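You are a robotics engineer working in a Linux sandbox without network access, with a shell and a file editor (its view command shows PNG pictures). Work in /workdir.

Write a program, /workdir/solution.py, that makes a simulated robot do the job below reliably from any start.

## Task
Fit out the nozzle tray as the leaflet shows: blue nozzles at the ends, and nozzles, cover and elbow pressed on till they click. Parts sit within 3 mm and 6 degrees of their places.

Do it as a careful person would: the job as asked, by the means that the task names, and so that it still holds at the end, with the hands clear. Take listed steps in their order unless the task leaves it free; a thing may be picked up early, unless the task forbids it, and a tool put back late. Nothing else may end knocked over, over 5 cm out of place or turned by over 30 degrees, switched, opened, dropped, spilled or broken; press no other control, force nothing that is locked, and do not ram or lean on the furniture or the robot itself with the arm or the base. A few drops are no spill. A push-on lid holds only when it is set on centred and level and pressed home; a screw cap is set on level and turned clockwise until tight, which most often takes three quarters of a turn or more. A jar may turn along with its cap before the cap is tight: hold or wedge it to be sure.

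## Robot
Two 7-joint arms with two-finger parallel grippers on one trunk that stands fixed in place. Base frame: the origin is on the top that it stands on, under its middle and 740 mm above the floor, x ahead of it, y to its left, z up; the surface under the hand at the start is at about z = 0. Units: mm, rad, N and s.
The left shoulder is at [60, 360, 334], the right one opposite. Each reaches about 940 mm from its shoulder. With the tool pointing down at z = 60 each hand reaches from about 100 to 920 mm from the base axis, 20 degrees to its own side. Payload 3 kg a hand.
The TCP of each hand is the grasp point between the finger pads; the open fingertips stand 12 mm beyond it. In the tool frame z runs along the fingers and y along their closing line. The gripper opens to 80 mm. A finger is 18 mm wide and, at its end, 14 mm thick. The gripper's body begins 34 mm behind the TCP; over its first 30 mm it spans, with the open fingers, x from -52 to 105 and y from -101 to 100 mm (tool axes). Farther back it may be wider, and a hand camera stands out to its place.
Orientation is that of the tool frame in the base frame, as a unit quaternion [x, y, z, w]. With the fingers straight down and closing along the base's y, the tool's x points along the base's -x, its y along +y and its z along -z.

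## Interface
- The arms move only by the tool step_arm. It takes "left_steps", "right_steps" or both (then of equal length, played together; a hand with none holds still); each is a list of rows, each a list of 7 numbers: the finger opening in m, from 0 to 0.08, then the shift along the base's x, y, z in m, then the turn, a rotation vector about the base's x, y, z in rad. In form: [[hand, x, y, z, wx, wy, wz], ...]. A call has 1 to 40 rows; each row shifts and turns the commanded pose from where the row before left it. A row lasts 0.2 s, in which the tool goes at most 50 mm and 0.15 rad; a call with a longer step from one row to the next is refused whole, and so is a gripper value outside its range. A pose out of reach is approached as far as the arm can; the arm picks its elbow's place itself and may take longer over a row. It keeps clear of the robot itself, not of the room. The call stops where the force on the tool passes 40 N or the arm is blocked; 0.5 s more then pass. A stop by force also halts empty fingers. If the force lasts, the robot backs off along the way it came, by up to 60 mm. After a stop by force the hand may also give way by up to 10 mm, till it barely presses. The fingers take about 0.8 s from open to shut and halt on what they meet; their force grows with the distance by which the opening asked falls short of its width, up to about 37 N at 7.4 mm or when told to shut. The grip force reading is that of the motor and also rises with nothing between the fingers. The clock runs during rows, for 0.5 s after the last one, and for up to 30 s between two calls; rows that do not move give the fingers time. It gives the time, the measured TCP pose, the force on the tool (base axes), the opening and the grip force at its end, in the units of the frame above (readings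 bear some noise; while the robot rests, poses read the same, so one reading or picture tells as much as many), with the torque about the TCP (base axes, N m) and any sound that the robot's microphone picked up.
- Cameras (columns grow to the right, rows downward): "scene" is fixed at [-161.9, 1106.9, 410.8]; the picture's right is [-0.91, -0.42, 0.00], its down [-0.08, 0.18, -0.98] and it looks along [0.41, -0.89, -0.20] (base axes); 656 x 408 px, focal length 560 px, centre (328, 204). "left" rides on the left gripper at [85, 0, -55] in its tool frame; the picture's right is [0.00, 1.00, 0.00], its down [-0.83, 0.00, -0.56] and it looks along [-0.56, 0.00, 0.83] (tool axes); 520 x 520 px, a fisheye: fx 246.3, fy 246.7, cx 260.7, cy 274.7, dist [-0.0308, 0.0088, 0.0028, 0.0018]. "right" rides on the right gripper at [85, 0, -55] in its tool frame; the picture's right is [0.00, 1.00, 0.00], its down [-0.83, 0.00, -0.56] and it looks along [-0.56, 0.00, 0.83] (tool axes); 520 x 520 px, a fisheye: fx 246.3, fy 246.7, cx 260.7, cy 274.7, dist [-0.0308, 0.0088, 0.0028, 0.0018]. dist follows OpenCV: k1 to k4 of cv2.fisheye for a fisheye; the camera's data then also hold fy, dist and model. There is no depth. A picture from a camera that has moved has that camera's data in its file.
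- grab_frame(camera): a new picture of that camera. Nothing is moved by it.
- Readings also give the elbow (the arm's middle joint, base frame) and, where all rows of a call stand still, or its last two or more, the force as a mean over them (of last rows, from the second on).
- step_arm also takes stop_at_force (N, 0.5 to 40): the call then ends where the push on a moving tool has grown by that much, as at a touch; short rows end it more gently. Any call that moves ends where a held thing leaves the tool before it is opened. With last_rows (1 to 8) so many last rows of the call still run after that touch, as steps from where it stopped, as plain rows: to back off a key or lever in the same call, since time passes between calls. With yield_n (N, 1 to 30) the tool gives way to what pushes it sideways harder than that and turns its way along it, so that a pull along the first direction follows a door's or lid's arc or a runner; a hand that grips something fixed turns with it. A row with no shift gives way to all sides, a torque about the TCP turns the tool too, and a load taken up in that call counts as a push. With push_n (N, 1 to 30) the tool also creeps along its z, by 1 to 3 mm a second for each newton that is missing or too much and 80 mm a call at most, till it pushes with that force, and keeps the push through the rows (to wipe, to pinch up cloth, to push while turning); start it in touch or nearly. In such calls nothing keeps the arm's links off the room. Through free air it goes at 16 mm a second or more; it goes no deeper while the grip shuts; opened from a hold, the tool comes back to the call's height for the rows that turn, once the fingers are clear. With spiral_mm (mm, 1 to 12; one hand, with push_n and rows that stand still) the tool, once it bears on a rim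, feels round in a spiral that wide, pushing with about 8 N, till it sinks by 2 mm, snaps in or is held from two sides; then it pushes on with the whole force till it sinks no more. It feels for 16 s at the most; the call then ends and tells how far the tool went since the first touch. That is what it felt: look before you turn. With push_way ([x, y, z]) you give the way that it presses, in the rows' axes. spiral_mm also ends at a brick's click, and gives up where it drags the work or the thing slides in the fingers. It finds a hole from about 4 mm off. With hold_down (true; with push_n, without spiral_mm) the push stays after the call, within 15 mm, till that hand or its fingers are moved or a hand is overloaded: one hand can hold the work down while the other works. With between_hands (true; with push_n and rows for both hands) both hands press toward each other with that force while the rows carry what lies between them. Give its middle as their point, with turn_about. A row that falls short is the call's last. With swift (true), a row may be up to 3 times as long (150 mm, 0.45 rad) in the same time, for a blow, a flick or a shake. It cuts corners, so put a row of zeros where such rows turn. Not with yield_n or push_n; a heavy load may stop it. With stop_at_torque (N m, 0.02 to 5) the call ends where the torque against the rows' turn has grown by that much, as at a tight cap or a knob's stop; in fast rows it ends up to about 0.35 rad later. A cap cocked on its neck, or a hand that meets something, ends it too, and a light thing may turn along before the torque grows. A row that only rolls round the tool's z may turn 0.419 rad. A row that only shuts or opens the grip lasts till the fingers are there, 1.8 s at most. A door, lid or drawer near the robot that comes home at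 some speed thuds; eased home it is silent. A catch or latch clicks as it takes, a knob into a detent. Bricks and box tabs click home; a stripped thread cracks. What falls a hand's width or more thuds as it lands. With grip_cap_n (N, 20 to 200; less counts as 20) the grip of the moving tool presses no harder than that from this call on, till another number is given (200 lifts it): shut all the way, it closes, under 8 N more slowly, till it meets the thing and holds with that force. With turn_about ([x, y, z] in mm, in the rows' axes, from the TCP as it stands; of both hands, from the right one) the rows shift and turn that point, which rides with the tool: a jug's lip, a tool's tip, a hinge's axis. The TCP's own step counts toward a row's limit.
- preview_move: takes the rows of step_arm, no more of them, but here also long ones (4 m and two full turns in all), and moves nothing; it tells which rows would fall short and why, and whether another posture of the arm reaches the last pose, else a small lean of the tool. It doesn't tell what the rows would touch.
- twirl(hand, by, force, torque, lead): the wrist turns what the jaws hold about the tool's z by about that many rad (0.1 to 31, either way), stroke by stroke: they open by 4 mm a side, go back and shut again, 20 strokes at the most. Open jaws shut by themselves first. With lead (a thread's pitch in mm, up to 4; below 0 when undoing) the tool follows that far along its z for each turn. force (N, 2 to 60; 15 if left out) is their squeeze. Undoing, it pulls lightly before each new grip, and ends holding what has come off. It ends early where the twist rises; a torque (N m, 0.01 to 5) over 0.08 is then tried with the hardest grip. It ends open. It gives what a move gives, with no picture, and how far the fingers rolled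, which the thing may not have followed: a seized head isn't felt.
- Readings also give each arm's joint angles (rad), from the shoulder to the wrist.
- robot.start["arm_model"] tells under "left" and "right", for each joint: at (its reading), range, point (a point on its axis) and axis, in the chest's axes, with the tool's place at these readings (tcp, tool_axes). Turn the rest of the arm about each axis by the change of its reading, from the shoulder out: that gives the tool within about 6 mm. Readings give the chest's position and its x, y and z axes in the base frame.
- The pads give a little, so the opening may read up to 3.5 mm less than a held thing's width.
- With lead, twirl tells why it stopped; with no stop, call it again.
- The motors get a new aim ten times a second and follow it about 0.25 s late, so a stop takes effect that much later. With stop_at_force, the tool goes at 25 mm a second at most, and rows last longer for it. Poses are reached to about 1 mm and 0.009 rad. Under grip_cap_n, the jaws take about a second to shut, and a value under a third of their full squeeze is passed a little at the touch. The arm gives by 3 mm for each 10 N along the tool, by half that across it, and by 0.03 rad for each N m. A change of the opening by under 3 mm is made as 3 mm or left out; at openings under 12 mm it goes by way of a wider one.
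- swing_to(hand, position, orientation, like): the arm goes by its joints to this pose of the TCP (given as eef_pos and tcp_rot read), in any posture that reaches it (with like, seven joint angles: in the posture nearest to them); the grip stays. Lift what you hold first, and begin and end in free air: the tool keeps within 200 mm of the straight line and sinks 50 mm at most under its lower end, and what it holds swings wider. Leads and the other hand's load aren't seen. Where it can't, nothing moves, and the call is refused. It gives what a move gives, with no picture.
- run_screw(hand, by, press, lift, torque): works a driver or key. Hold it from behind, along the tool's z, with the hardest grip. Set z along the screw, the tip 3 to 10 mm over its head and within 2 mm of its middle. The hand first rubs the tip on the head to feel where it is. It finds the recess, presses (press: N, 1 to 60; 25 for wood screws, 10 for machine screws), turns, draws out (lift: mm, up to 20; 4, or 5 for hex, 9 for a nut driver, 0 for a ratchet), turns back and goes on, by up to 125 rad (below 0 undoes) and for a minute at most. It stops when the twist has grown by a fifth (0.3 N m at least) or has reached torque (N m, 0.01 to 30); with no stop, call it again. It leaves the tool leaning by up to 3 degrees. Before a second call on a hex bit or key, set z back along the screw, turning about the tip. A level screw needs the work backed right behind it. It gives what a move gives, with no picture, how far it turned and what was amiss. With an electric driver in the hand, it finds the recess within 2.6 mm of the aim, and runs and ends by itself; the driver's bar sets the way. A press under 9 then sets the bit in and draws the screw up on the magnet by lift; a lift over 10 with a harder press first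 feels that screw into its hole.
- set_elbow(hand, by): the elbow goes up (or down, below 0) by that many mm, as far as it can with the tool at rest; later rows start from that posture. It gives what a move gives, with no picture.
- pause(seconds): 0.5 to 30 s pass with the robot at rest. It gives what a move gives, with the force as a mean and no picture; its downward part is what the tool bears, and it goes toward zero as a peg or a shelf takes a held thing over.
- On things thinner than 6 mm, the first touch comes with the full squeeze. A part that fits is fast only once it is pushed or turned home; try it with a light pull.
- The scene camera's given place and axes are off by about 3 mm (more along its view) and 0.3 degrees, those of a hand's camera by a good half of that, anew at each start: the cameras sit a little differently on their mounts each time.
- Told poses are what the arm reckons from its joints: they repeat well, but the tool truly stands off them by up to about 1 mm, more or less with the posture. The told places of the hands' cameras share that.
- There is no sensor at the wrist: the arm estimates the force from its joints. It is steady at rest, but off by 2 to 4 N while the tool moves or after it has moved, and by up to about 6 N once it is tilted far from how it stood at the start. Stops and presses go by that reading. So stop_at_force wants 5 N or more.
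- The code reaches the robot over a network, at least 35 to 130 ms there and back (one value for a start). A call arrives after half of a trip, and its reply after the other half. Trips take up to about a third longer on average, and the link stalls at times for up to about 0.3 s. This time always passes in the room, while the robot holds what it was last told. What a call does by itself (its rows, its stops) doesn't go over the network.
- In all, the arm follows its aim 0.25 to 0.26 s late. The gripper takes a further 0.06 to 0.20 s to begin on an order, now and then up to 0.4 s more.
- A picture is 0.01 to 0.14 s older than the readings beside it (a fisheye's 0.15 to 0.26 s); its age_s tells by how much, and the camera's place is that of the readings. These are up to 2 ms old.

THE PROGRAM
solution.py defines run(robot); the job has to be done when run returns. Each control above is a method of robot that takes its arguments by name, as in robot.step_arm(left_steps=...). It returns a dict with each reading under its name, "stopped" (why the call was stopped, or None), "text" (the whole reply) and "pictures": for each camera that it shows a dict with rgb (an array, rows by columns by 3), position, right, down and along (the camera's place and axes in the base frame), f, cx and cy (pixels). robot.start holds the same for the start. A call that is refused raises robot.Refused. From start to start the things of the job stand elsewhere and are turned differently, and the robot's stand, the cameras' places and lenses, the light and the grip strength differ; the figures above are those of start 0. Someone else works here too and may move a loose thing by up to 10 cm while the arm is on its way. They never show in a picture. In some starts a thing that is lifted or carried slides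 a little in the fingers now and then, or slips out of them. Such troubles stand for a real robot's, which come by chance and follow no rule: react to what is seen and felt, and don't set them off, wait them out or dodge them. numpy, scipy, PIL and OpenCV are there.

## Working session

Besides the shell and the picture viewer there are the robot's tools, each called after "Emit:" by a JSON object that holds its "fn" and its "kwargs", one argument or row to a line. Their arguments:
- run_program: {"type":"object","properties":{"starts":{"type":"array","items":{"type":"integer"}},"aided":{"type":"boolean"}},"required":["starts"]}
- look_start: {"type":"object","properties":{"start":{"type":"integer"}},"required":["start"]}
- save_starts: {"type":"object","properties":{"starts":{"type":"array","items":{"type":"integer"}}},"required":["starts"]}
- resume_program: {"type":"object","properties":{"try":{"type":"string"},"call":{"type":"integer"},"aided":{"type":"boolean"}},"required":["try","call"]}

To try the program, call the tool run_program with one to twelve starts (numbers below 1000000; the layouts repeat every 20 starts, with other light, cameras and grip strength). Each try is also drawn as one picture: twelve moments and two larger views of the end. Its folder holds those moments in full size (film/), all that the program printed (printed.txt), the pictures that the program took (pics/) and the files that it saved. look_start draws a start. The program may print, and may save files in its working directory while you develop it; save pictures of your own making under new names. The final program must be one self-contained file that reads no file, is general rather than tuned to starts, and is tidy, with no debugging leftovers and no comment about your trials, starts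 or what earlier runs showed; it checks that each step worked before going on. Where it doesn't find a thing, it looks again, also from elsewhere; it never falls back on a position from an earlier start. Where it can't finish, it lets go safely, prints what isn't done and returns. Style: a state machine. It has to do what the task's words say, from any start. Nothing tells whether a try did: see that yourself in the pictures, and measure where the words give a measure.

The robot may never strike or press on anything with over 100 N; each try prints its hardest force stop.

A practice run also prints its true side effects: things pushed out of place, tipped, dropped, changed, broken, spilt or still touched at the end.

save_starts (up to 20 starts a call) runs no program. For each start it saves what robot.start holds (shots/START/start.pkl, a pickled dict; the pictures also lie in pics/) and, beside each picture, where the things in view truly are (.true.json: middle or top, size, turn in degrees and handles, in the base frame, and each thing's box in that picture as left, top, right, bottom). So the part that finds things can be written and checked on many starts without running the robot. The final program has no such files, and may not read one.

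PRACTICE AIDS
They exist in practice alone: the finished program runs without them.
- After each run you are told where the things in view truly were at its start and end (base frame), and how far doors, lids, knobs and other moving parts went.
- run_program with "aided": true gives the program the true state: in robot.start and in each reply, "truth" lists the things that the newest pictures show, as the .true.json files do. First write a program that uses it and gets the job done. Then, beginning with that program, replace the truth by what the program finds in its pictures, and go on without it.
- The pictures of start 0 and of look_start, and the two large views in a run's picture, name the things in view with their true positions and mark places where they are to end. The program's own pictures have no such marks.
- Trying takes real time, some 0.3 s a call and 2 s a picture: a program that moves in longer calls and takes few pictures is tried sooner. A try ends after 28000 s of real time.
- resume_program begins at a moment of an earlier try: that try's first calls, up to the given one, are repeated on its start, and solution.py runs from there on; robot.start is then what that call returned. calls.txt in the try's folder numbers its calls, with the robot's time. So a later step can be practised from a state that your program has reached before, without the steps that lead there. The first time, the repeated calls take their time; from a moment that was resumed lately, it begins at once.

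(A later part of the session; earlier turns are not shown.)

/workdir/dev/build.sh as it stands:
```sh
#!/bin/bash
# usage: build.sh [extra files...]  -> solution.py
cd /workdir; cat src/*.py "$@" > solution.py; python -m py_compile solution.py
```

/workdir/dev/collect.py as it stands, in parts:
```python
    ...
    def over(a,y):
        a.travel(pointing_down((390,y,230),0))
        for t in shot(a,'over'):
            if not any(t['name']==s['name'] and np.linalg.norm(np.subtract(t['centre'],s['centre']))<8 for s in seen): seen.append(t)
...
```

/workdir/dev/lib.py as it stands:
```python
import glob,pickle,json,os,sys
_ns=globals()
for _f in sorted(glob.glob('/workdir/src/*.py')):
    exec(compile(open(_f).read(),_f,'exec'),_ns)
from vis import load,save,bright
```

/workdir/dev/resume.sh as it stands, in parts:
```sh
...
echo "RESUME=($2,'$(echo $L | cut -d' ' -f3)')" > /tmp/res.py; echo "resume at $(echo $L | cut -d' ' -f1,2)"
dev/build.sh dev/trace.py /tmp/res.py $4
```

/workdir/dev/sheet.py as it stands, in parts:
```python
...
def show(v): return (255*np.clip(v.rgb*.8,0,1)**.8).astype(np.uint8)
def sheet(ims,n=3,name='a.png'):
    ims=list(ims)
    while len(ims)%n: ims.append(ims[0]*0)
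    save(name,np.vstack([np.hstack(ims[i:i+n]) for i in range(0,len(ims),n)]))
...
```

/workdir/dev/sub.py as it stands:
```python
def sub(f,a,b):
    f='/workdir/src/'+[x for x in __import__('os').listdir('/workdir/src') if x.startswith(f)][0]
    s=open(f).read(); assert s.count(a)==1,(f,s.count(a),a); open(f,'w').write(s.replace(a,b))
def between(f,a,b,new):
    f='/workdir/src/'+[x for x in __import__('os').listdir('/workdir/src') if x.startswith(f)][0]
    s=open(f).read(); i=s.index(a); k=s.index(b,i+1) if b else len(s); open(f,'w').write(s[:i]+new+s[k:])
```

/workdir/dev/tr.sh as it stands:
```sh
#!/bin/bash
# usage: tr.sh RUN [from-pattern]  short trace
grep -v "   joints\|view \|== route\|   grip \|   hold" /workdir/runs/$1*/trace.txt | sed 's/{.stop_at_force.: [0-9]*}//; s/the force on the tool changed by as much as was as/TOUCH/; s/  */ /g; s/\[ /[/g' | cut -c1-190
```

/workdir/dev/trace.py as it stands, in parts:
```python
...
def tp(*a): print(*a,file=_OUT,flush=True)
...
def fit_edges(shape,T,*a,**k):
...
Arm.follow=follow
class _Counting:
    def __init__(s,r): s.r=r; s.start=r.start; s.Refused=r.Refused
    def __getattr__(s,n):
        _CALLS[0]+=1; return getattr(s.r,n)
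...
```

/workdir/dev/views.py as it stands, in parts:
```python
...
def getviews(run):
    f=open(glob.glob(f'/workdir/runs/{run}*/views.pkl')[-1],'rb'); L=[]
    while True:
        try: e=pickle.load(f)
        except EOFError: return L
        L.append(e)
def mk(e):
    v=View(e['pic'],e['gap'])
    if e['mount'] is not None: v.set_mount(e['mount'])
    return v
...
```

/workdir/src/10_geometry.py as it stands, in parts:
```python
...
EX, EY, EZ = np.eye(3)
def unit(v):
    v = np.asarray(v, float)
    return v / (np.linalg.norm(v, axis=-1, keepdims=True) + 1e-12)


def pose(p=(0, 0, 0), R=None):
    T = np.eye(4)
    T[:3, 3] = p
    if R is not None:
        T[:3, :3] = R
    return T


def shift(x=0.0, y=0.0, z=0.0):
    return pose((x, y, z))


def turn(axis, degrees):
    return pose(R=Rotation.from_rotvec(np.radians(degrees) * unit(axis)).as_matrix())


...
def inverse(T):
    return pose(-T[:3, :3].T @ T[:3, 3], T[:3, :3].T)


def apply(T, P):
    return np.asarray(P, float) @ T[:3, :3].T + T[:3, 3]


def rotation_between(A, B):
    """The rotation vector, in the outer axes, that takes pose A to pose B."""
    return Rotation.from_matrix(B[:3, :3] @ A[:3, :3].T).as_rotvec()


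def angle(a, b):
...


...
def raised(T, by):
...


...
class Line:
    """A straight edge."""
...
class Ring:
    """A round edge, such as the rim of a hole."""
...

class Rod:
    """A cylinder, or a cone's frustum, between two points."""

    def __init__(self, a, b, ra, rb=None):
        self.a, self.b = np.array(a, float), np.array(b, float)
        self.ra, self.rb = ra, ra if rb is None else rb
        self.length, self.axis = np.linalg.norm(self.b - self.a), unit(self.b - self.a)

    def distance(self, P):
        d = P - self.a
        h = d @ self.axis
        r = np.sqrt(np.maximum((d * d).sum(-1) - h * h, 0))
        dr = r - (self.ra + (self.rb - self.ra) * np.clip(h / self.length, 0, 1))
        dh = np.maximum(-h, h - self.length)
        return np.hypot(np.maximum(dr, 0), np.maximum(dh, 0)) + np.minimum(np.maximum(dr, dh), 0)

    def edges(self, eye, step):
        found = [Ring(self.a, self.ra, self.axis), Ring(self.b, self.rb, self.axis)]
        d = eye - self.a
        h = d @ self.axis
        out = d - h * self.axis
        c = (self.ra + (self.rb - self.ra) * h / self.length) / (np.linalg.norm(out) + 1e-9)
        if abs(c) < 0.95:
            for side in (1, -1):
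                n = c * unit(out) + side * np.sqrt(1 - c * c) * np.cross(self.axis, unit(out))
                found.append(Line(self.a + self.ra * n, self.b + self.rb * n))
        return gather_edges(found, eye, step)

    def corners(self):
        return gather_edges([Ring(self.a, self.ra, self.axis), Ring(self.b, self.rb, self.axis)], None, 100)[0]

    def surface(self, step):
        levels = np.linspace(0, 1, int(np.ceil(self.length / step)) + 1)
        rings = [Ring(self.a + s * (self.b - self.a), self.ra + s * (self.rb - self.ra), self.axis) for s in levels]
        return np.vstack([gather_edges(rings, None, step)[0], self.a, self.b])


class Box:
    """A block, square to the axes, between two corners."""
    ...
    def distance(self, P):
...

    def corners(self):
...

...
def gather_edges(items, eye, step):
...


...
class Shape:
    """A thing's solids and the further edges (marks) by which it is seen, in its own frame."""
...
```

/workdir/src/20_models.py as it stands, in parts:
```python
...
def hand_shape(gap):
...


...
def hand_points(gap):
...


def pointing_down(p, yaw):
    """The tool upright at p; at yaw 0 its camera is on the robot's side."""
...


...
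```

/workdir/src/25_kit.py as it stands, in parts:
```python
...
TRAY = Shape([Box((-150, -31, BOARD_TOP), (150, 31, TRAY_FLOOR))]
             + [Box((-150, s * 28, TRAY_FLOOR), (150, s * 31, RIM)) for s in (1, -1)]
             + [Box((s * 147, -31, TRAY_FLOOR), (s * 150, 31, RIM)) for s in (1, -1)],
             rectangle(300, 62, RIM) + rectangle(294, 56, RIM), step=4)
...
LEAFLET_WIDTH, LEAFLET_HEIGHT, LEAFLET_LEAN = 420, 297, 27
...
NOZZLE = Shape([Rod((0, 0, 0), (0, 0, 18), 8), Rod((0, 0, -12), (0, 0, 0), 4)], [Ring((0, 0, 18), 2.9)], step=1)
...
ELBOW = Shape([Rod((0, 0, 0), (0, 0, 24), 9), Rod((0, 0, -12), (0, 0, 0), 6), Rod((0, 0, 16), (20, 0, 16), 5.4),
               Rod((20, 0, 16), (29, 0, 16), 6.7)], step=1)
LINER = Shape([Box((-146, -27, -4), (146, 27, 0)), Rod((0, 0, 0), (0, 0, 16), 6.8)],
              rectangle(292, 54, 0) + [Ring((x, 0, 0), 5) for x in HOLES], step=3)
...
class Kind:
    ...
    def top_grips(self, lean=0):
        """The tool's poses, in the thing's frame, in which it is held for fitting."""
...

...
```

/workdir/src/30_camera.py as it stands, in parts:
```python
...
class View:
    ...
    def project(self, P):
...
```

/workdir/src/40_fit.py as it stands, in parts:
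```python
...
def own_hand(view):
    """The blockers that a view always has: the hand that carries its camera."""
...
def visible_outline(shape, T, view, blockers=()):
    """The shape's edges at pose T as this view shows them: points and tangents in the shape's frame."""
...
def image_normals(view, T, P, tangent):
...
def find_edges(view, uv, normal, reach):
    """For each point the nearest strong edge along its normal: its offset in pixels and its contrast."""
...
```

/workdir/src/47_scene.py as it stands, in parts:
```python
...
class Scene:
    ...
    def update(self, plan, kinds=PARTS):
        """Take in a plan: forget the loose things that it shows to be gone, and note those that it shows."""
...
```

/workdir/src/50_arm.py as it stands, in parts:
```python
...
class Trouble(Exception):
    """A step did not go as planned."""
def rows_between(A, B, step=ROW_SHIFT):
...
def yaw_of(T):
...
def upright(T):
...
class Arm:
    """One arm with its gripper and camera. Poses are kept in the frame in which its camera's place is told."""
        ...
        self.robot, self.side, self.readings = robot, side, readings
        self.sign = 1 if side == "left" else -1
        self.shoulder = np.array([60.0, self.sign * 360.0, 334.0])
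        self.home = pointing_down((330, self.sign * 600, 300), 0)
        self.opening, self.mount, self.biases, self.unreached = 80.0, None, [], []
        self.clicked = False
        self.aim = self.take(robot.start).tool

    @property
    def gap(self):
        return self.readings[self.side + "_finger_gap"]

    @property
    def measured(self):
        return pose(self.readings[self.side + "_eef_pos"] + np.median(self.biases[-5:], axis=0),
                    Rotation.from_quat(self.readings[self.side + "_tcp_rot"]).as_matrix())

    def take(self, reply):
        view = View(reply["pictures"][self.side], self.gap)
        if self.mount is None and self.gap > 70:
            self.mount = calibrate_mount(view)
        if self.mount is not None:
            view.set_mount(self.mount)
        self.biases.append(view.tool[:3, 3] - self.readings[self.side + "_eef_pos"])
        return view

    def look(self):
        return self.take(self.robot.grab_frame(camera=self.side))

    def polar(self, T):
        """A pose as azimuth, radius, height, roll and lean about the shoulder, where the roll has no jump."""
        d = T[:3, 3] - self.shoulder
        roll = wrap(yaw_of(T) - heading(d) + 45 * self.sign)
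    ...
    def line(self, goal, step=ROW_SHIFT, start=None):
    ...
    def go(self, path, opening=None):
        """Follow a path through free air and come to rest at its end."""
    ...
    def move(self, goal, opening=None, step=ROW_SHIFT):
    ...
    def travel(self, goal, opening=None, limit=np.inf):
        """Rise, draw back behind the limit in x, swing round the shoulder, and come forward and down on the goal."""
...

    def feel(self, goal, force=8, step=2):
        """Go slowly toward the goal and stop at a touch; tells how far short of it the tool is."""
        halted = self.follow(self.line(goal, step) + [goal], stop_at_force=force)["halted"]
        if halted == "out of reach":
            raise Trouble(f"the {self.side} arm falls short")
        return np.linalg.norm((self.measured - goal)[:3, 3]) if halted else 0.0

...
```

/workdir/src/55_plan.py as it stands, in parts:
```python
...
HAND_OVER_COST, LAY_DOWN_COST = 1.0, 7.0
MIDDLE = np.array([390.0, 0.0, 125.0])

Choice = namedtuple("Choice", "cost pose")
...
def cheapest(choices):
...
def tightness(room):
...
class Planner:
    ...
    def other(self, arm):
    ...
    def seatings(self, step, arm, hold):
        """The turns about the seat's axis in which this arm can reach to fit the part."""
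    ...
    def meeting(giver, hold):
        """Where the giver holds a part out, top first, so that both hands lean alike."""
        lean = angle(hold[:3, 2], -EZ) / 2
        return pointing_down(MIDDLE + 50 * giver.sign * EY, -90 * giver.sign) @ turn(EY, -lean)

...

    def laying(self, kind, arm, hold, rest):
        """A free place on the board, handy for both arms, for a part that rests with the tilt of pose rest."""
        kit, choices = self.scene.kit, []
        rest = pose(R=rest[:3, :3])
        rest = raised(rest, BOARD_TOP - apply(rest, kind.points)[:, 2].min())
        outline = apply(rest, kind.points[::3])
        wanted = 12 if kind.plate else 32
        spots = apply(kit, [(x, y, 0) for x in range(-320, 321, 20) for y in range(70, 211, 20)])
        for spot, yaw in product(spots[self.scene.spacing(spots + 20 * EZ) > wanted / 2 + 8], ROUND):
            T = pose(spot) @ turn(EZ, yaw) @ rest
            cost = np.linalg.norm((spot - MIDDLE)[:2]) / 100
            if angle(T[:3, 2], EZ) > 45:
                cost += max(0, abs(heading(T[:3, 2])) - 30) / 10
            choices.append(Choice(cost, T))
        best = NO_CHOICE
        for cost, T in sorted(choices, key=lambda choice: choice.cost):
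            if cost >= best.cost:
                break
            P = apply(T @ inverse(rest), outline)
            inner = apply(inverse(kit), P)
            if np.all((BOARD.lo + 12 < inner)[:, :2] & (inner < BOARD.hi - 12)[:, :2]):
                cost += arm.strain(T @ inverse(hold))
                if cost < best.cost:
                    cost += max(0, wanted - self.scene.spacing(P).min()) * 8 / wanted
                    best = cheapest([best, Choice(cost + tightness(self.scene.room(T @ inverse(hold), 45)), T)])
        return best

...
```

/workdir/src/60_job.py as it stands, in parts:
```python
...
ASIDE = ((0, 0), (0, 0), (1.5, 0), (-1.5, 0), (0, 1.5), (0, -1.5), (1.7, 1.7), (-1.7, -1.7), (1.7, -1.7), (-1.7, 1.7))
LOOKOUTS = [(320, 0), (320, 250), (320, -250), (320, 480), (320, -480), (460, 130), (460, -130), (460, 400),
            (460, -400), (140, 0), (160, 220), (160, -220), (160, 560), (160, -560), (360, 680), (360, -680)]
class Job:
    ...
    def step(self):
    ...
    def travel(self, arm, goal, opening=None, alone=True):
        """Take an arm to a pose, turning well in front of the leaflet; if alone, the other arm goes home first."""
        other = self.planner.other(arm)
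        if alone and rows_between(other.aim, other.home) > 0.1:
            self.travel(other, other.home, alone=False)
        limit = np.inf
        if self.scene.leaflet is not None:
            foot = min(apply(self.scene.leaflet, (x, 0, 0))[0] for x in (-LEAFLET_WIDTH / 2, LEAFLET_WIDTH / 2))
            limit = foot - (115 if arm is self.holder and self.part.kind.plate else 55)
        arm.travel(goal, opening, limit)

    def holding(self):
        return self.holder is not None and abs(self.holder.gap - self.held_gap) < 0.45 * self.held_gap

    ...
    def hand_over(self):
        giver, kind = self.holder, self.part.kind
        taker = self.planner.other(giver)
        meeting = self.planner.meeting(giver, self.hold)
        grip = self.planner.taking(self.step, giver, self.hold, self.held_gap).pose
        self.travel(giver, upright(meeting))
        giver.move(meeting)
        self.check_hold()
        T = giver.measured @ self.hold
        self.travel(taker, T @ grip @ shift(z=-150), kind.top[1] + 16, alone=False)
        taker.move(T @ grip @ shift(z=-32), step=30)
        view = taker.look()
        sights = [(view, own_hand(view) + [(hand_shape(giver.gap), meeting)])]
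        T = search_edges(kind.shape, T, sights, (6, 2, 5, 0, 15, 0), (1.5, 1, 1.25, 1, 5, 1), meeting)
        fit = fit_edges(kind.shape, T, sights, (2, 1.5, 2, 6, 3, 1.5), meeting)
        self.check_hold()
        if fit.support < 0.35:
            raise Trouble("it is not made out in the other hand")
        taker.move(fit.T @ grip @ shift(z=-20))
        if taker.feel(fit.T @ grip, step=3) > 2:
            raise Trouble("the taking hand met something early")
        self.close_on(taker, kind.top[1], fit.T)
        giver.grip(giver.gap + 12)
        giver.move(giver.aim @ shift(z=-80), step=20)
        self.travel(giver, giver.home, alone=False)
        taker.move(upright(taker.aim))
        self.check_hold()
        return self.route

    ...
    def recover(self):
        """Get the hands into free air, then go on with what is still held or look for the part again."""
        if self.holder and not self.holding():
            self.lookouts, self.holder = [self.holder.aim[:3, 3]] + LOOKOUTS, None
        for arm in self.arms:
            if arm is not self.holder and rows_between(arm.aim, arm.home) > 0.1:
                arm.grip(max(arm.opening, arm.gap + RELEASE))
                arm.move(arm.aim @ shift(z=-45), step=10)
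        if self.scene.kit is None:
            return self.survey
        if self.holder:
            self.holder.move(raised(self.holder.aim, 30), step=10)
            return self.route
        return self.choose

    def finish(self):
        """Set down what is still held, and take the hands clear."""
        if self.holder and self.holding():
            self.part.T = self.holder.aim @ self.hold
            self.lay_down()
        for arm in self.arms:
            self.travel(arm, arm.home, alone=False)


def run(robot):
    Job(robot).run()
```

```bash
cd /workdir/dev && python - <<'EOF'
from sub import *
sub('50_','''    def feel(self, goal''','''    @property
    def askew(self):
        """Whether the upper arm or the forearm has rolled far out of the plain posture."""
        return np.abs(self.readings[self.side + "_joint angles"])[[2, 4]].max() > 0.8

    def swing(self, goal, like=None):
        """Go by the joints, through free air, into a posture like the given one; by default the plain one."""
        azimuth, _, _, roll = self.polar(goal)[:4]
        plain = [np.radians(-self.sign * azimuth), 0, 0, 2.4, 0, 0.9, np.radians(self.sign * roll - 45)]
        reply = self.robot.swing_to(hand=self.side, position=(goal[:3, 3] - self.bias).tolist(), like=like or plain,
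                                    orientation=Rotation.from_matrix(goal[:3, :3]).as_quat().tolist())
        self.readings.update(reply)
        self.aim = self.measured if reply["stopped"] else goal
        if reply["stopped"]:
            raise Trouble(f"the {self.side} arm was halted: {reply['stopped']}")

    def feel(self, goal''')
sub('50_','''    @property
    def measured(self):
        return pose(self.readings[self.side + "_eef_pos"] + np.median(self.biases[-5:], axis=0),
''','''    @property
    def bias(self):
        return np.median(self.biases[-5:], axis=0)

    @property
    def measured(self):
        return pose(self.readings[self.side + "_eef_pos"] + self.bias,
''')
sub('55_','MIDDLE = np.array([390.0, 0.0, 125.0])','MIDDLE = np.array([410.0, 0.0, 135.0])')
between('55_','        """Where the giver holds a part out','    def laying','''        """Where the giver holds a part out, with its top toward the other arm and half upright."""
        lean = angle(hold[:3, 2], -EZ) - 45
        return pointing_down(MIDDLE + 60 * giver.sign * EY, -90 * giver.sign) @ turn(EY, -lean)

    def taking(self, step, giver, hold, width):
        """The top grip in which the other hand best takes the part over."""
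        choices, taker = [], self.other(giver)
        if hold[0, 2] < -0.7 and angle(hold[:3, 2], -EZ) < 112:
            for grip in step.kind.top_grips():
                room = hand_shape(width).distance(apply(hold @ grip, hand_points(step.kind.top[1] + 12))).min()
                if room > 1.5:
                    cost = HAND_OVER_COST + abs(yaw_of(self.meeting(giver, hold) @ hold @ grip)) / 600
                    cost += tightness(room) + cheapest(self.seatings(step, taker, inverse(grip))).cost
                    choices.append(Choice(cost, grip))
        return cheapest(choices)

''')
between('60_','        other = self.planner.other(arm)\n        if alone','    def holding','''        if alone:
            self.send_home(self.planner.other(arm))
            if arm.askew and arm is not self.holder:
                self.send_home(arm)
        limit = np.inf
        if self.scene.leaflet is not None:
            foot = min(apply(self.scene.leaflet, (x, 0, 0))[0] for x in (-LEAFLET_WIDTH / 2, LEAFLET_WIDTH / 2))
            limit = foot - (115 if arm is self.holder and self.part.kind.plate else 55)
        arm.travel(goal, opening, limit)

    def send_home(self, arm):
        if not arm.at_home:
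            self.travel(arm, arm.home, alone=False)
        if arm.askew:
            arm.swing(arm.home)

''')
sub('50_','''    @property
    def askew(self):''','''    @property
    def at_home(self):
        return rows_between(self.aim, self.home) < 0.2

    @property
    def askew(self):''')
sub('60_','''        self.travel(taker, T @ grip @ shift(z=-150), kind.top[1] + 16, alone=False)
        taker.move(T @ grip @ shift(z=-32), step=30)
''','''        ready = T @ grip @ shift(z=-100)
        taker.swing(raised(ready, 120), ELBOW_OUT + [-2.8 if abs(yaw_of(ready)) > 90 else 0.35])
        taker.go(taker.line(ready) + taker.line(T @ grip @ shift(z=-32), 30, ready), kind.top[1] + 16)
''')
sub('60_','''        self.travel(giver, giver.home, alone=False)
''','''        self.send_home(giver)
''')
sub('60_','''            if arm is not self.holder and rows_between(arm.aim, arm.home) > 0.1:''','''            if arm is not self.holder and not arm.at_home:''')
sub('60_','''            self.travel(arm, arm.home, alone=False)


def run''','''            self.send_home(arm)


def run''')
sub('60_','LOOKOUTS = [(320, 0)','ELBOW_OUT = [-0.6, 0.8, 1.2, 2.6, 0.1, -0.1]\nLOOKOUTS = [(320, 0)')
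s=open('trace.py').read()
s=s.replace("class _Counting:","""_swing=Arm.swing
def swing(self,goal,like=None):
    b=np.round(self.readings[self.side+'_joint angles'],1); _swing(self,goal,like); tp(f"   swing {self.side} {b} -> {np.round(self.readings[self.side+'_joint angles'],1)} err {(self.measured-goal)[:3,3].round(1)}")
Arm.swing=swing
class _Counting:""")
open('trace.py','w').write(s)
EOF
cd ..; dev/build.sh dev/trace.py
```

```text
(no output)
```

Emit:
{"fn": "run_program", "kwargs": {
  "starts": [23],
  "aided": true
}}

```text
start 23: the program ran to its end; ended at 767 s after 345 calls; force stops 0; side effects: none; picture: runs/027_start23/film.png
truly, at the start (base frame, mm): tray liner middle [440.0, 80.0, 30.0], turned -90.0 degrees; splash cone middle [330.0, -259.0, 23.0], turned -105.0 degrees; white drip nozzle middle [367.0, 232.0, 20.0], turned -21.0 degrees; white drip nozzle middle [340.0, 112.0, 28.0], turned -90.0 degrees; blue drip nozzle middle [340.0, 156.0, 28.0], turned -90.0 degrees; white drip nozzle middle [367.0, 69.0, 20.0], turned 160.0 degrees; white drip nozzle middle [340.0, -20.0, 28.0], turned -90.0 degrees; blue drip nozzle middle [340.0, 24.0, 28.0], turned -90.0 degrees; tray cover middle [468.0, -248.0, 25.0], turned -87.0 degrees; feed elbow middle [390.0, -420.0, 20.0], turned -85.0 degrees; tray leaflet middle [623.0, -105.0, 133.0], turned -89.0 degrees; tray kit board middle [335.0, -110.0, 16.0], turned -90.0 degrees
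truly, at the end (base frame, mm): tray cover middle [250.0, -111.0, 65.0], turned 90.0 degrees; feed elbow middle [390.0, -421.0, 21.0], turned -85.0 degrees
white nozzle: it is not where it was seen
blue nozzle: it has landed 8 mm above its seat
cover: the tray is not made out
No cover is to be seen within reach.
Not done: cover, elbow
```

```bash
cd /workdir && dev/tr.sh 027_ | grep -v "^ push\|== choose\|== pick\|== approach\|fit approach" | sed -n '45,175p' | cut -c1-160
```

```text
 fit check drip sup 0.71 at [250.1 -73.2 33.6] d [-0.2 1. -0.3] ERR [0.1 0.8 -1.4] tilt 1.3/1 yaw 60.7/-29.0
 part [367.4 233.9 19.9] up=False sc=0.74 grip right cost 16.3 w16 o28 at [365. 227.6 26. ] yaw 69 lean 0 room -1.0 cpu 1.2
== inspect [white nozzle] t=149.2 call=79
 part [368. 234.1 19.6] up=False sc=0.72 grip right cost 16.0 w16 o28 at [365.6 227.8 25.5] yaw 69 lean 0 room -0.8 cpu 0.7
== free [white nozzle] t=154.1 call=81
 feel right at [365.7 239.2 40.2] goal [366.9 239. 35.7] F [-0.1, -1.6, 2.5] gap 0.0 TOUCH 
 part [387.6 234.1 19.6] up=False sc=0.72 grip right cost 2.1 w8 o20 at [382. 219.4 27.7] yaw 69 lean 0 room 3.6 cpu 1.2
== inspect [white nozzle] t=165.7 call=86
 part [384.2 237.5 19.5] up=False sc=0.75 grip right cost 3.9 w16 o28 at [381.8 231.1 25.5] yaw 70 lean 0 room 3.5 cpu 1.3
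 feel right at [380.6 231.8 25.9] goal [381.8 231.3 25.5] F [-0.1, -1.8, 1.8] gap 28.5 
== hand_over [white nozzle] t=178.9 call=94
 swing left [-1.2 -0.6 0.5 2.7 0.3 1. -1. ] -> [-1.3 1. 1.9 2.6 -0.7 0.5 1.1] err [-0.5 0. 0.7]
 fit hand_over drip sup 0.96 at [407.8 -56.3 132.7] d [0.7 -0.9 -0.3] ERR [0.8 -1.2 -0.2] tilt 44.9/45 yaw 178.7/30.0
 feel left at [408.6 -41.9 147.1] goal [408.1 -42.2 146.9] F [0.9, -1.9, 2.2] gap 31.7 
== present [white nozzle] t=202.5 call=106
 fit find_in_hand drip sup 0.56 at [222.7 -163.4 102. ] d [0. -0.1 0.2] ERR [0.8 -0.4 -1. ] tilt 1.3/1 yaw 30.4/-110.0
 fit find_base liner sup 0.94 at [251.1 -111.6 33.5] d [0.4 -0.4 -0.4] ERR [1.2 -0.6 -0.5] tilt 1.2/0 yaw -89.6/90.0
 fit find_in_hand drip sup 0.63 at [251.8 -146.9 53.4] d [-0.1 0.1 0.1] ERR [0.9 0.1 -0.6] tilt 1.4/1 yaw 30.5/-110.0
 fit find_base liner sup 0.92 at [251.2 -111.6 33.5] d [0. 0. 0.] ERR [1.3 -0.6 -0.5] tilt 1.1/0 yaw -89.7/90.0
== insert [white nozzle] t=209.7 call=110
 feel left at [252.8 -146.7 60.9] goal [251.4 -147.7 52.7] F [-0.5, 0.0, 0.2] gap 15.0 TOUCH 
== check [white nozzle] t=224.6 call=122
 swing left [-2.6 1.2 2.1 2.6 -1. 1.5 0.1] -> [-0.7 -0.5 -0. 2.7 -0. 1. -0.7] err [0.3 0.1 -0.3]
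 fit find_base liner sup 0.88 at [251.1 -111.7 33.4] d [-0. -0.1 -0.2] ERR [1.2 -0.7 -0.6] tilt 1.0/0 yaw -89.6/90.0
 fit check drip sup 0.74 at [251.1 -147.7 33.1] d [-0.3 -0. -0.4] ERR [0.1 -0.7 -1.9] tilt 1.1/2 yaw 30.4/-112.0
 part [187.7 -131.5 20. ] up=False sc=0.65 grip left cost 21.2 w8 o15 at [187.9 -147.3 25.8] yaw -89 lean 0 room -0.9 cpu 1.0
== inspect [white nozzle] t=244.2 call=126
 !! Trouble it is not where it was seen
== recover [white nozzle] t=259.7 call=129
 part [368.1 70. 19.5] up=False sc=0.74 grip right cost 24.9 w8 o15 at [373.1 84.9 27.2] yaw -109 lean 0 room -3.1 cpu 0.8
== inspect [white nozzle] t=263.7 call=131
 swing left [0.5 -1.1 -1. 2.6 -0.9 1.4 0. ] -> [-0.7 -0.5 -0. 2.7 -0. 1. -0.7] err [-0.2 0.3 -0.3]
 part [367.4 69.1 20.1] up=False sc=0.69 grip right cost 25.9 w8 o15 at [372.6 83.9 25.8] yaw -110 lean 0 room -3.6 cpu 1.2
== free [white nozzle] t=280.2 call=135
 feel left at [362.4 64.1 39.6] goal [362.6 64.1 36.1] F [0.9, -0.9, 0.9] gap 0.0 TOUCH 
 part [387. 69.1 20.1] up=False sc=0.69 grip right cost 3.2 w8 o20 at [392.2 83.9 25.8] yaw -110 lean 0 room 3.6 cpu 0.8
== inspect [white nozzle] t=301.9 call=141
 part [381.9 71. 19.8] up=False sc=0.73 grip right cost 5.0 w8 o20 at [387. 85.9 25.6] yaw -109 lean 0 room 3.6 cpu 1.2
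 feel right at [387.7 84.9 25.3] goal [387.3 85.1 25.7] F [1.9, -0.6, 1.3] gap 19.7 
== hand_over [white nozzle] t=324.7 call=150
 swing left [-0.7 -0.5 -0. 2.7 -0. 1. -0.7] -> [-1.3 1. 1.9 2.6 -0.7 0.5 1.1] err [-0.3 -0.1 -0. ]
 fit hand_over drip sup 0.95 at [410.7 -50.7 137.7] d [-0.8 1. 0.3] ERR [0.7 -1.5 -1.2] tilt 45.3/45 yaw -179.1/-173.0
 feel left at [410.7 -36.4 152.2] goal [410.6 -36.5 151.8] F [0.5, -2.7, 2.5] gap 32.0 
== present [white nozzle] t=351.4 call=162
 fit find_in_hand drip sup 0.63 at [222.4 -208.6 101.9] d [0.1 -0.1 -0.4] ERR [0.4 -0.5 -1.1] tilt 1.1/1 yaw 30.5/40.0
 fit find_base liner sup 0.90 at [251. -111.7 32.9] d [-0.2 -0.1 -0.5] ERR [1.1 -0.7 -1.1] tilt 1.0/0 yaw -89.7/90.0
 fit find_in_hand drip sup 0.69 at [252.2 -190.4 52.3] d [-0.1 0.1 -0.1] ERR [1.2 -0.4 -0.7] tilt 0.9/1 yaw 30.4/40.0
 fit find_base liner sup 0.89 at [251. -111.7 33.1] d [0. 0.1 0.2] ERR [1.1 -0.7 -0.9] tilt 1.0/0 yaw -89.6/90.0
== insert [white nozzle] t=358.8 call=166
 feel left at [252. -190.4 60. ] goal [251.9 -191.6 52.1] F [0.7, -1.1, -1.3] gap 15.0 TOUCH 
== check [white nozzle] t=374.5 call=179
 swing left [-2.6 1.2 2.1 2.6 -1. 1.5 0.1] -> [-0.7 -0.5 -0. 2.7 -0. 1. -0.7] err [-0.1 0.1 0.2]
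 fit find_base liner sup 0.92 at [251.3 -111.9 33.2] d [0.3 -0.2 0.1] ERR [1.4 -0.9 -0.8] tilt 1.0/0 yaw -89.7/90.0
 fit check drip sup 0.67 at [251.4 -191.6 32.5] d [-0.4 0.3 -0.8] ERR [0.4 -0.6 -1.5] tilt 0.9/2 yaw 30.5/41.0
 part [340. 156.7 27.7] up=True sc=0.78 grip right cost 0.0 w16 o28 at [340.1 156.7 44. ] yaw 105 lean 0 room 5.9 cpu 1.4
== inspect [blue nozzle] t=393.0 call=183
 part [341.3 157.5 27.8] up=True sc=0.82 grip right cost 0.0 w16 o28 at [341.3 157.6 44. ] yaw 105 lean 0 room 5.8 cpu 1.0
 feel right at [340.8 158.3 42.9] goal [340.7 157.9 43.7] F [0.8, -1.5, 0.6] gap 27.7 
== present [blue nozzle] t=417.2 call=192
 fit find_in_hand drip sup 0.56 at [284.9 13.2 103.1] d [-0. 0.4 -0.2] ERR [0.9 1.2 -0.9] tilt 1.6/2 yaw -104.2/166.0
 fit find_base liner sup 0.68 at [251.8 -110.3 33.3] d [-0.5 -0.4 0.2] ERR [1.9 0.7 -0.7] tilt 0.9/0 yaw -89.9/90.0
 fit find_in_hand drip sup 0.62 at [250.5 13.2 52. ] d [0. -0. -0.] ERR [0.6 1.2 -1. ] tilt 1.6/2 yaw -104.0/166.0
 fit find_base liner sup 0.51 at [251.9 -110.5 33.6] d [0.1 -0.1 0.3] ERR [2. 0.6 -0.4] tilt 0.9/0 yaw -89.3/90.0
== insert [blue nozzle] t=424.0 call=196
 feel right at [250.9 13.3 60. ] goal [251.6 13.3 50.9] F [0.4, 0.0, 0.7] gap 14.7 TOUCH 
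 !! Trouble it has landed 8 mm above its seat
== recover [blue nozzle] t=432.4 call=203
== present [blue nozzle] t=433.9 call=204
 fit find_in_hand drip sup 0.58 at [225.3 -12.5 103.6] d [-0.1 0.1 -0.1] ERR [0.3 0.5 -0.4] tilt 0.6/2 yaw 121.1/31.0
 fit find_base liner sup 0.82 at [249.9 -110.9 33.8] d [-0. 0.6 0.2] ERR [0. 0.2 -0.2] tilt 1.0/0 yaw -89.3/90.0
 fit find_in_hand drip sup 0.70 at [247.7 12.6 52.8] d [-0.1 0.1 0. ] ERR [0.7 0.6 -0.2] tilt 0.7/2 yaw 121.1/31.0
 fit find_base liner sup 0.65 at [250.8 -110.8 34.1] d [-0.1 0.1 0.3] ERR [0.9 0.2 0.1] tilt 1.0/0 yaw -89.2/90.0
== insert [blue nozzle] t=443.5 call=208
 feel right at [248.4 12.1 58.7] goal [248.8 12.8 50.8] F [-0.6, -1.5, 1.9] gap 14.7 TOUCH 
== check [blue nozzle] t=457.3 call=219
 fit find_base liner sup 0.34 at [251. -110.2 34.3] d [-0.8 -0.4 0.2] ERR [1.1 0.8 0.3] tilt 1.0/0 yaw -89.5/90.0
 fit check drip sup 0.58 at [248.9 13.4 33.3] d [-1. -0.3 -0.1] ERR [-0.1 -0.6 -1.7] tilt 0.3/4 yaw 120.6/31.0
 part [340.3 25. 27.8] up=True sc=0.78 grip left cost 0.0 w16 o28 at [340.4 25. 44.1] yaw -90 lean 0 room 5.8 cpu 0.7
== inspect [blue nozzle] t=458.9 call=221
 swing right [-1.6 -0.8 0.8 2.7 0.6 1.2 -1.2] -> [-0.7 -0.5 -0. 2.7 -0. 1. -0.7] err [-0.2 0.2 0.1]
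 part [341. 23.2 27.9] up=True sc=0.83 grip left cost 0.0 w16 o28 at [341. 23.1 44.1] yaw -90 lean 0 room 5.9 cpu 1.2
 feel left at [340.2 22.8 43. ] goal [341. 23. 43.8] F [0.7, -2.2, 1.0] gap 28.1 
== present [blue nozzle] t=490.7 call=232
 fit find_in_hand drip sup 0.71 at [251.3 -269.1 102.5] d [-0.1 -0. 0. ] ERR [0.4 -1.1 -1.5] tilt 0.8/1 yaw 0.3/-90.0
 fit find_base liner sup 0.88 at [251.3 -110. 34.6] d [1.3 0.2 0.3] ERR [1.4 1. 0.6] tilt 1.0/0 yaw -89.9/90.0
 fit find_in_hand drip sup 0.73 at [250.6 -234.2 55.8] d [0. -0. 0.] ERR [0.7 -1.2 -1.2] tilt 0.8/1 yaw 0.3/-90.0
 fit find_base liner sup 0.75 at [251.2 -110.5 33.6] d [-0.1 -1.5 -1. ] ERR [1.2 0.5 -0.4] tilt 1.0/0 yaw -90.1/90.0
== insert [blue nozzle] t=495.9 call=236
 feel left at [250.6 -235.8 57.5] goal [251.4 -234.9 52.6] F [2.7, 0.3, -0.1] gap 15.0 TOUCH 
== check [blue nozzle] t=510.4 call=247
 fit find_base liner sup 0.66 at [251.6 -111.4 33.6] d [0.5 0.2 -0.1] ERR [1.7 -0.3 -0.4] tilt 0.9/0 yaw -90.1/90.0
 fit check drip sup 0.83 at [251.6 -235.3 33.3] d [0.2 0. -1.1] ERR [0.6 -1.3 -0.7] tilt 0.7/1 yaw -0.2/-90.0
 part [331.4 -258.8 22.1] up=True sc=0.90 grip right cost 0.1 w28 o40 at [331.5 -258.9 32. ] yaw 45 lean 0 room 5.6 cpu 0.7
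== inspect [cone] t=512.1 call=249
 part [331.4 -258.2 22.9] up=True sc=0.91 grip right cost 0.1 w28 o40 at [331.5 -258. 32.8] yaw 45 lean 0 room 5.6 cpu 1.6
 feel right at [330.7 -257.2 32.4] goal [331.1 -257.7 32.5] F [0.8, -0.5, 1.7] gap 39.7 
== present [cone] t=534.0 call=258
 fit find_in_hand cone sup 0.82 at [222.3 -93.7 102.3] d [0.1 0.1 -0.3] ERR [0.5 1.3 0.3] tilt 0.9/0 yaw 104.8/0.0
 fit find_base liner sup 0.96 at [250.4 -110.4 33.3] d [-0.2 -0. -0.2] ERR [0.5 0.6 -0.7] tilt 0.9/0 yaw -89.6/90.0
 fit find_in_hand cone sup 0.86 at [251.6 -110.7 57.9] d [0.1 0.1 -0.1] ERR [0.7 1.3 0.9] tilt 0.6/0 yaw 105.6/0.0
 fit find_base liner sup 0.73 at [250.1 -110.5 33.3] d [-0.4 -0.1 -0. ] ERR [0.2 0.5 -0.7] tilt 0.9/0 yaw -89.4/90.0
== insert [cone] t=540.5 call=262
 feel right at [250.9 -110.8 54. ] goal [249.8 -110.3 52.1] F [-0.5, 0.0, 2.0] gap 27.1 TOUCH 
== check [cone] t=548.3 call=266
 fit find_base liner sup 0.79 at [251. -110.6 33.5] d [-0.1 -0.1 0.2] ERR [1.1 1.4 -0.5] tilt 0.9/0 yaw -89.6/90.0
 fit check cone sup 0.88 at [251.5 -111.3 35. ] d [0.5 -0.7 1.5] ERR [0.6 0.7 1. ] tilt 0.9/0 yaw 105.3/0.0
 part [467.4 -248. 17.7] up=True sc=0.89 grip right cost 0.3 w24 o36 at [467.4 -248. 37.9] yaw 3 lean 0 room 3.8 cpu 0.1
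== inspect [cover] t=559.7 call=269
 part [469. -247.4 16.7] up=True sc=0.86 grip right cost 0.3 w24 o36 at [469. -247.4 36.9] yaw 4 lean 0 room 3.9 cpu 1.2
 feel right at [470.5 -247.1 36.4] goal [468.5 -247. 36.6] F [1.6, -2.4, 1.9] gap 36.1 
== present [cover] t=584.0 call=279
 fit find_in_hand cover sup 0.68 at [216.4 -111.4 106.2] d [-0.4 0.1 -0.6] ERR [1.3 0.5 -0.3] tilt 0.8/1 yaw -90.4/89.0
 fit find_base nozzle tray sup 0.79 at [251. -109.8 -0.6] d [0.3 1. 0.6] ERR [0.9 1.3 -0.6] tilt 0.2/0 yaw -89.8/-90.0
 fit find_in_hand cover sup 0.83 at [251.2 -109.8 75.8] d [-0.3 0. -0.2] ERR [0.2 1.2 -0.7] tilt 0.1/0 yaw -89.8/90.0
 fit find_base nozzle tray sup 0.87 at [250.5 -110. -0.6] d [0.5 -0.2 0. ] ERR [0.4 1.1 -0.6] tilt 0.2/0 yaw -89.7/-90.0
== slip_in [cover] t=592.6 call=283
== insert [cover] t=597.7 call=284
 feel right at [250.5 -109.7 77.4] goal [249.5 -110. 75.8] F [0.3, 0.3, -1.6] gap 23.5 snap TOUCH 
== check [cover] t=602.4 call=288
 swing right [-1.6 -0.8 0.8 2.7 0.6 1.2 -1.2] -> [-0.7 -0.5 -0. 2.7 -0. 1. -0.7] err [-0.4 -0.1 -0.5]
 fit find_base nozzle tray sup 0.00 at [250.5 -110. -0.6] d [0. 0. 0.] ERR [0.4 1.1 -0.6] tilt 0.2/0 yaw -89.7/-90.0
 !! Trouble the tray is not made out
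== recover [cover] t=617.6 call=292
 part [250.3 -109.9 57.2] up=True sc=0.86 grip right cost 0.3 w24 o36 at [249.5 -110. 76.8] yaw -180 lean 0 room 3.2 cpu 0.0
== search [cover] t=620.7 call=294
 swing right [-1.6 -0.8 0.8 2.7 0.6 1.2 -1.2] -> [-0.7 -0.5 -0. 2.7 -0. 1. -0.7] err [-0.2 0.1 0. ]
 part [250.3 -109.9 57.2] up=True sc=0.86 grip right cost 0.3 w24 o36 at [249.5 -110. 76.8] yaw -180 lean 0 room 3.2 cpu 0.0
== search [cover] t=632.9 call=298
 part [250.3 -109.9 57.2] up=True sc=0.86 grip right cost 0.3 w24 o36 at [249.5 -110. 76.8] yaw -180 lean 0 room 3.2 cpu 0.0
== search [cover] t=641.2 call=301
 part [250.3 -109.9 57.2] up=True sc=0.86 grip right cost 0.3 w24 o36 at [249.5 -110. 76.8] yaw -180 lean 0 room 3.2 cpu 0.0
```

```bash
cd /workdir && grep -n "view \|== present\|== check" runs/027_start23/trace.txt | grep -A2 "present \[blue\|present \[cone" | cut -c1-120; cat dev/sheet.py | head -30; cd dev; cat > zoom.py <<'EOF'
from views import *
def draw(im,v,shape,T,c,z,o,bl=()):
    P,_=visible_outline(shape,T,v,bl)
    for u in v.project(apply(T,P)): cv2.circle(im,tuple(int(round(a)) for a in ((u-o+.5)*z-.5)),0,c,-1)
def crop(v,p,half,z):
    c=v.project(p).round().astype(int); o=c-half
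    im=cv2.resize(cv2.getRectSubPix(show(v),(2*half,2*half),tuple((o+half-.5).astype(float))),None,fx=z,fy=z,interpolation=cv2.INTER_CUBIC); return im,o
EOF
```

```text
321:== present [blue nozzle] t=417.2 call=192
323:   view 38 right present tool [286.2  13.  121.5] aimerr [-0.6  0.4 -0.5]
328:   view 39 right present tool [251.9  13.   70.5] aimerr [-0.8 -0.4 -1.1]
344:== present [blue nozzle] t=433.9 call=204
346:   view 40 right present tool [224.9 -13.  122.1] aimerr [-1.  -0.9  0.1]
351:   view 41 right present tool [247.3  12.   71.3] aimerr [-0.8 -0.8 -0.4]
--
391:== present [blue nozzle] t=490.7 call=232
393:   view 45 left present tool [ 251.7 -269.6  121.6] aimerr [-1.3  0.1 -0.4]
398:   view 46 left present tool [ 250.9 -234.6   74.9] aimerr [-1.1 -0.1  0.2]
--
436:== present [cone] t=534.0 call=258
438:   view 50 right present tool [222.1 -93.5 122.1] aimerr [ 0.9 -0.1  0.1]
443:   view 51 right present tool [ 251.3 -110.6   77.8] aimerr [ 1.1 -0.4  0.7]
import sys; sys.path.insert(0,'/workdir/dev')
from lib import *
def show(v): return (255*np.clip(v.rgb*.8,0,1)**.8).astype(np.uint8)
def sheet(ims,n=3,name='a.png'):
    ims=list(ims)
    while len(ims)%n: ims.append(ims[0]*0)
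    save(name,np.vstack([np.hstack(ims[i:i+n]) for i in range(0,len(ims),n)]))
def getlog(s):
    f=sorted(glob.glob(f'/workdir/runs/*_start{s}/log.pkl'))[-1]; log=pickle.load(open(f,'rb')); M={}
    for e in log:
        if e['side'] not in M or M[e['side']] is None: M[e['side']]=calibrate_mount(View(e['pic'],e['gap']))
    for e in log:
        e['view']=View(e['pic'],e['gap']); e['view'].set_mount(M[e['side']] if M[e['side']] is not None else MOUNT)
    return log
if __name__=='__main__':
    log=getlog(int(sys.argv[1])); ims=[]
    for i in map(int,sys.argv[2:]):
        im=show(log[i]['view']); cv2.putText(im,f"{i} {log[i]['label']}",(5,15),0,.5,(255,255,0),1); ims.append(im)
    sheet(ims)
```

```bash
cd /workdir/dev; cat > t12.py <<'EOF'
from zoom import *
L=getviews('027_'); ims=[]
for i in (38,39,41,45,46,51):
    e=L[i]; v=mk(e); T=v.tool@L[min(i+0,len(L)-1)]['hold']; sh=KINDS[e['part'][0]].shape
    im,o=crop(v,T[:3,3],70,3); draw(im,v,sh,T,(255,0,255),3,o,own_hand(v))
    ln=[T for n,T in L[i+1]['fitted'] if n=='liner'][0]; draw(im,v,LINER,ln,(0,255,0),3,o,own_hand(v)+[(sh,T),(TRAY,e['tray'])])
    ims.append(im)
sheet(ims,3)
EOF
python t12.py
```

```text
(no output)
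```

View /workdir/v/a.png

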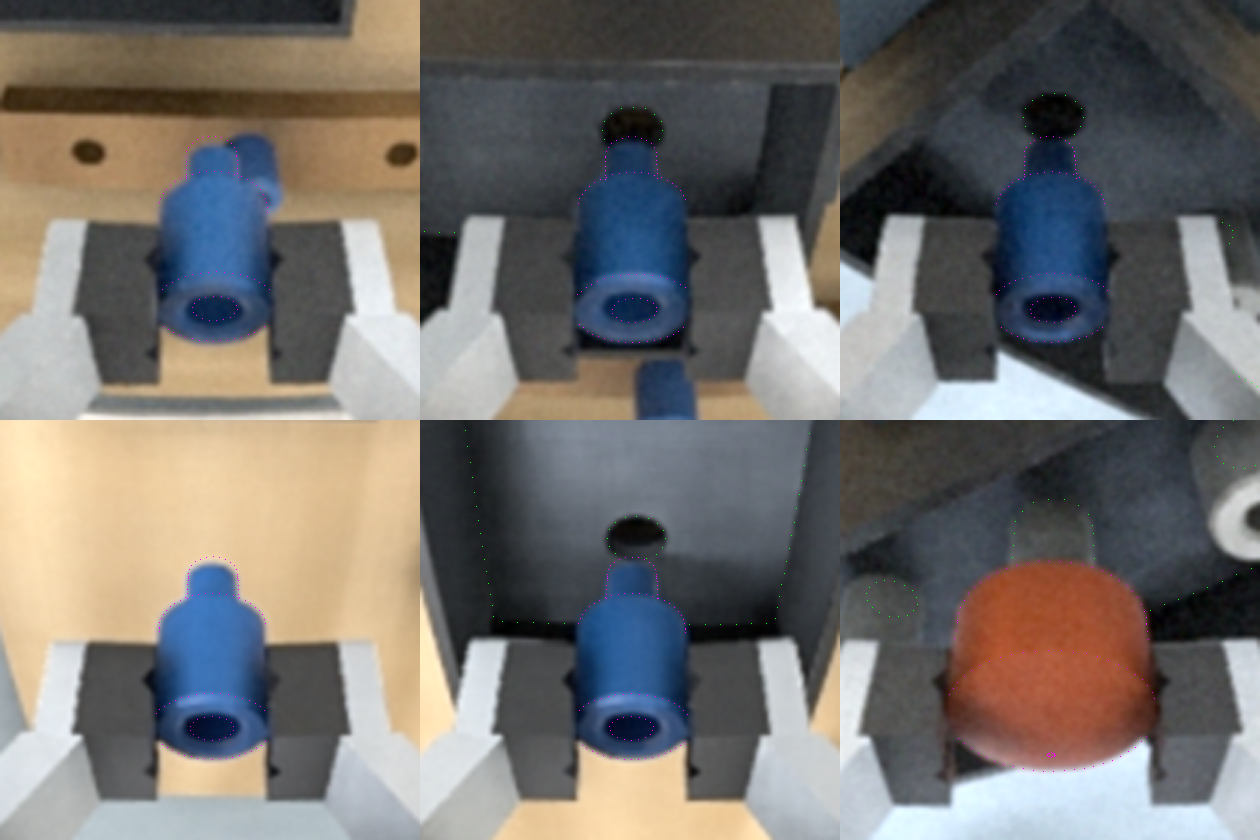

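```bash
cd /workdir/dev; python - <<'EOF'
from sub import *
between('10_','class Rod:','    def corners(self):\n        return gather_edges([Ring','''class Rod:
    """A cylinder, or a cone's frustum, between two points; its rims may be rounded."""

    def __init__(self, a, b, ra, rb=None, fillet=0.0):
        self.a, self.b, self.fillet = np.array(a, float), np.array(b, float), fillet
        self.ra, self.rb = ra, ra if rb is None else rb
        self.length, self.axis = np.linalg.norm(self.b - self.a), unit(self.b - self.a)

    def distance(self, P):
        d = P - self.a
        h = d @ self.axis
        r = np.sqrt(np.maximum((d * d).sum(-1) - h * h, 0))
        dr = r - (self.ra + (self.rb - self.ra) * np.clip(h / self.length, 0, 1)) + self.fillet
        dh = np.maximum(-h, h - self.length) + self.fillet
        return np.hypot(np.maximum(dr, 0), np.maximum(dh, 0)) + np.minimum(np.maximum(dr, dh), 0) - self.fillet

    def rim(self, centre, radius, outward, eye, step):
        """A rounded rim shows as its contour where it turns away from the eye, and by its shading elsewhere."""
        P, tangent = Ring(centre, radius, self.axis).edges(eye, step)
        radial = unit(P - centre)
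        side, end = (radial * (eye - P)).sum(1, keepdims=True), (eye - P) @ outward[:, None]
        normal = unit(np.where(side * end < 0, abs(end) * radial + abs(side) * outward, radial + outward))
        return P + self.fillet * (normal - radial - outward), tangent

    def edges(self, eye, step):
        found = [self.rim(self.a, self.ra, -self.axis, eye, step), self.rim(self.b, self.rb, self.axis, eye, step)]
        d = eye - self.a
        h = d @ self.axis
        out = d - h * self.axis
        c = (self.ra + (self.rb - self.ra) * h / self.length) / (np.linalg.norm(out) + 1e-9)
        if abs(c) < 0.95:
            for side in (1, -1):
                n = c * unit(out) + side * np.sqrt(1 - c * c) * np.cross(self.axis, unit(out))
                inset = self.fillet * self.axis
                found.append(Line(self.a + self.ra * n + inset, self.b + self.rb * n - inset).edges(eye, step))
        return np.vstack([p for p, _ in found]), np.vstack([t for _, t in found])

''')
EOF
cat > tcal.py <<'EOF'
from views import *
def cases(kind,runs,labels=('approach','present','hand_over')):
    C=[]
    for run in runs:
        L=getviews(run)
        for i,e in enumerate(L):
            if e['part'] and kind in e['part'][0] and e['label'] in labels:
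                v=mk(e)
                if e['label']=='present': T=v.tool@e['hold']
                elif e['label']=='approach': T=e['part'][1]
                else: continue
                C.append((v,T,e['label'],e['part'][0],e['truth']))
    return C
def score(shape,C,show=False):
    tot=[]
    for v,T,lab,name,truth in C:
        S=[(v,own_hand(v))]; sg=(1.5,1.5,1.5,3,3,0 if shape is not ELBOW else 4) if lab=='present' else (1.5,1.5,.3,2,2,3)
        f=fit_edges(shape,T,S,sg,v.tool if lab=='present' else None,reaches=(3,2,1.5,1.5))
        P,t=visible_outline(shape,f.T,v,S[0][1]); uv,n=image_normals(v,f.T,P,t); o,c=find_edges(v,uv,n,1.5)
        tot.append(np.mean(np.where(c>.06,np.exp(-(o/.5)**2/2),0)))
        if show:
            d=inverse(v.tool)@f.T; d0=inverse(v.tool)@T
            print(lab,name[:5],f"{tot[-1]:.2f} sup {f.support:.2f} d(tool) {(d-d0)[:3,3].round(1)} rot {np.degrees(rotation_between(d0,d)).round(1)}")
    return np.mean(tot)
def descend(make,p,C,steps=(.4,.2,.1)):
    best=score(make(p),C)
    for s in steps:
        for rep in range(2):
            for k in p:
                for d in(s,-s):
                    while True:
                        q={**p,k:round(p[k]+d,2)}
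                        if q[k]<0: break
                        sc=score(make(q),C)
                        if sc>best+1e-4: best,p=sc,q
                        else: break
        print(round(best,3),p,flush=True)
    return p
if __name__=='__main__':
    np.set_printoptions(suppress=True)
    C=cases('nozzle',['027_']); print(len(C),score(NOZZLE,C))
    mk_=lambda p:Shape([Rod((0,0,0),(0,0,18),p['R'],fillet=p['f']),Rod((0,0,-p['L']),(0,0,4),p['r'],fillet=p['g'])],[Ring((0,0,18),p['b'])],step=1)
    p=descend(mk_,dict(R=8,f=1,L=12,r=3.9,g=1.5,b=3),C); score(mk_(p),C,True)
EOF
time python tcal.py
```

```text
20 0.6821306939061917
0.717 {'R': 8, 'f': 0.6, 'L': 12, 'r': 3.9, 'g': 1.5, 'b': 2.6}
0.725 {'R': 8, 'f': 0.4, 'L': 12.0, 'r': 4.1, 'g': 1.5, 'b': 2.8}
0.731 {'R': 8, 'f': 0.4, 'L': 12.0, 'r': 4.0, 'g': 1.5, 'b': 2.7}
approach white 0.75 sup 0.85 d(tool) [ 0.2  0.6 -0. ] rot [-0.3 -0.5 -0. ]
present white 0.72 sup 0.82 d(tool) [-1.2  0.  -0. ] rot [-0.2 -2.   0. ]
present white 0.72 sup 0.85 d(tool) [-0.8 -0.1  1.1] rot [-0.4 -1.1  0. ]
approach white 0.81 sup 0.93 d(tool) [-0.2  0.4 -0. ] rot [-0.7 -0.4 -0. ]
present white 0.72 sup 0.79 d(tool) [-0.6  0.  -0.3] rot [-0.4 -1.8 -0. ]
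present white 0.66 sup 0.77 d(tool) [-0.2  0.1  0.2] rot [-0.3 -1.2  0. ]
approach white 0.75 sup 0.84 d(tool) [-0.1  0.1 -0. ] rot [ 0.   1.3 -0.5]
present white 0.73 sup 0.82 d(tool) [-1.2  0.   0.1] rot [-0.2 -2.2 -0. ]
present white 0.81 sup 0.94 d(tool) [-1.1 -0.1  0.2] rot [ 0.1 -2.  -0. ]
approach white 0.80 sup 0.89 d(tool) [-0.3  0.5 -0.1] rot [-0.   1.  -0.1]
present white 0.78 sup 0.87 d(tool) [-0.7  0.1 -0.3] rot [-0.6 -1.6 -0. ]
present white 0.79 sup 0.90 d(tool) [-0.5 -0.1  0.1] rot [-0.1 -1.5  0. ]
approach blue  0.71 sup 0.76 d(tool) [-0.4  0.5  0.1] rot [-0.4  0.3 -0. ]
present blue  0.63 sup 0.68 d(tool) [-0.4  0.2 -0.5] rot [-1.  -0.8  0. ]
present blue  0.71 sup 0.80 d(tool) [ 0.2 -0.2 -0.3] rot [-0.7 -1.1 -0. ]
present blue  0.63 sup 0.68 d(tool) [-0.1 -0.3  0.3] rot [-0.3 -0.4  0. ]
present blue  0.69 sup 0.79 d(tool) [ 0.2 -0.1 -0.2] rot [-0.3  0.1  0. ]
approach blue  0.71 sup 0.77 d(tool) [-0.1 -0.   0.1] rot [-0.1 -0.5 -0. ]
present blue  0.75 sup 0.80 d(tool) [-0.5 -0.1  0. ] rot [ 0.3 -0.8 -0. ]
present blue  0.74 sup 0.83 d(tool) [-0.   0.  -0.2] rot [ 0.2 -0.4 -0. ]
real	1m31.984s
user	1m29.099s
sys	0m0.174s
```

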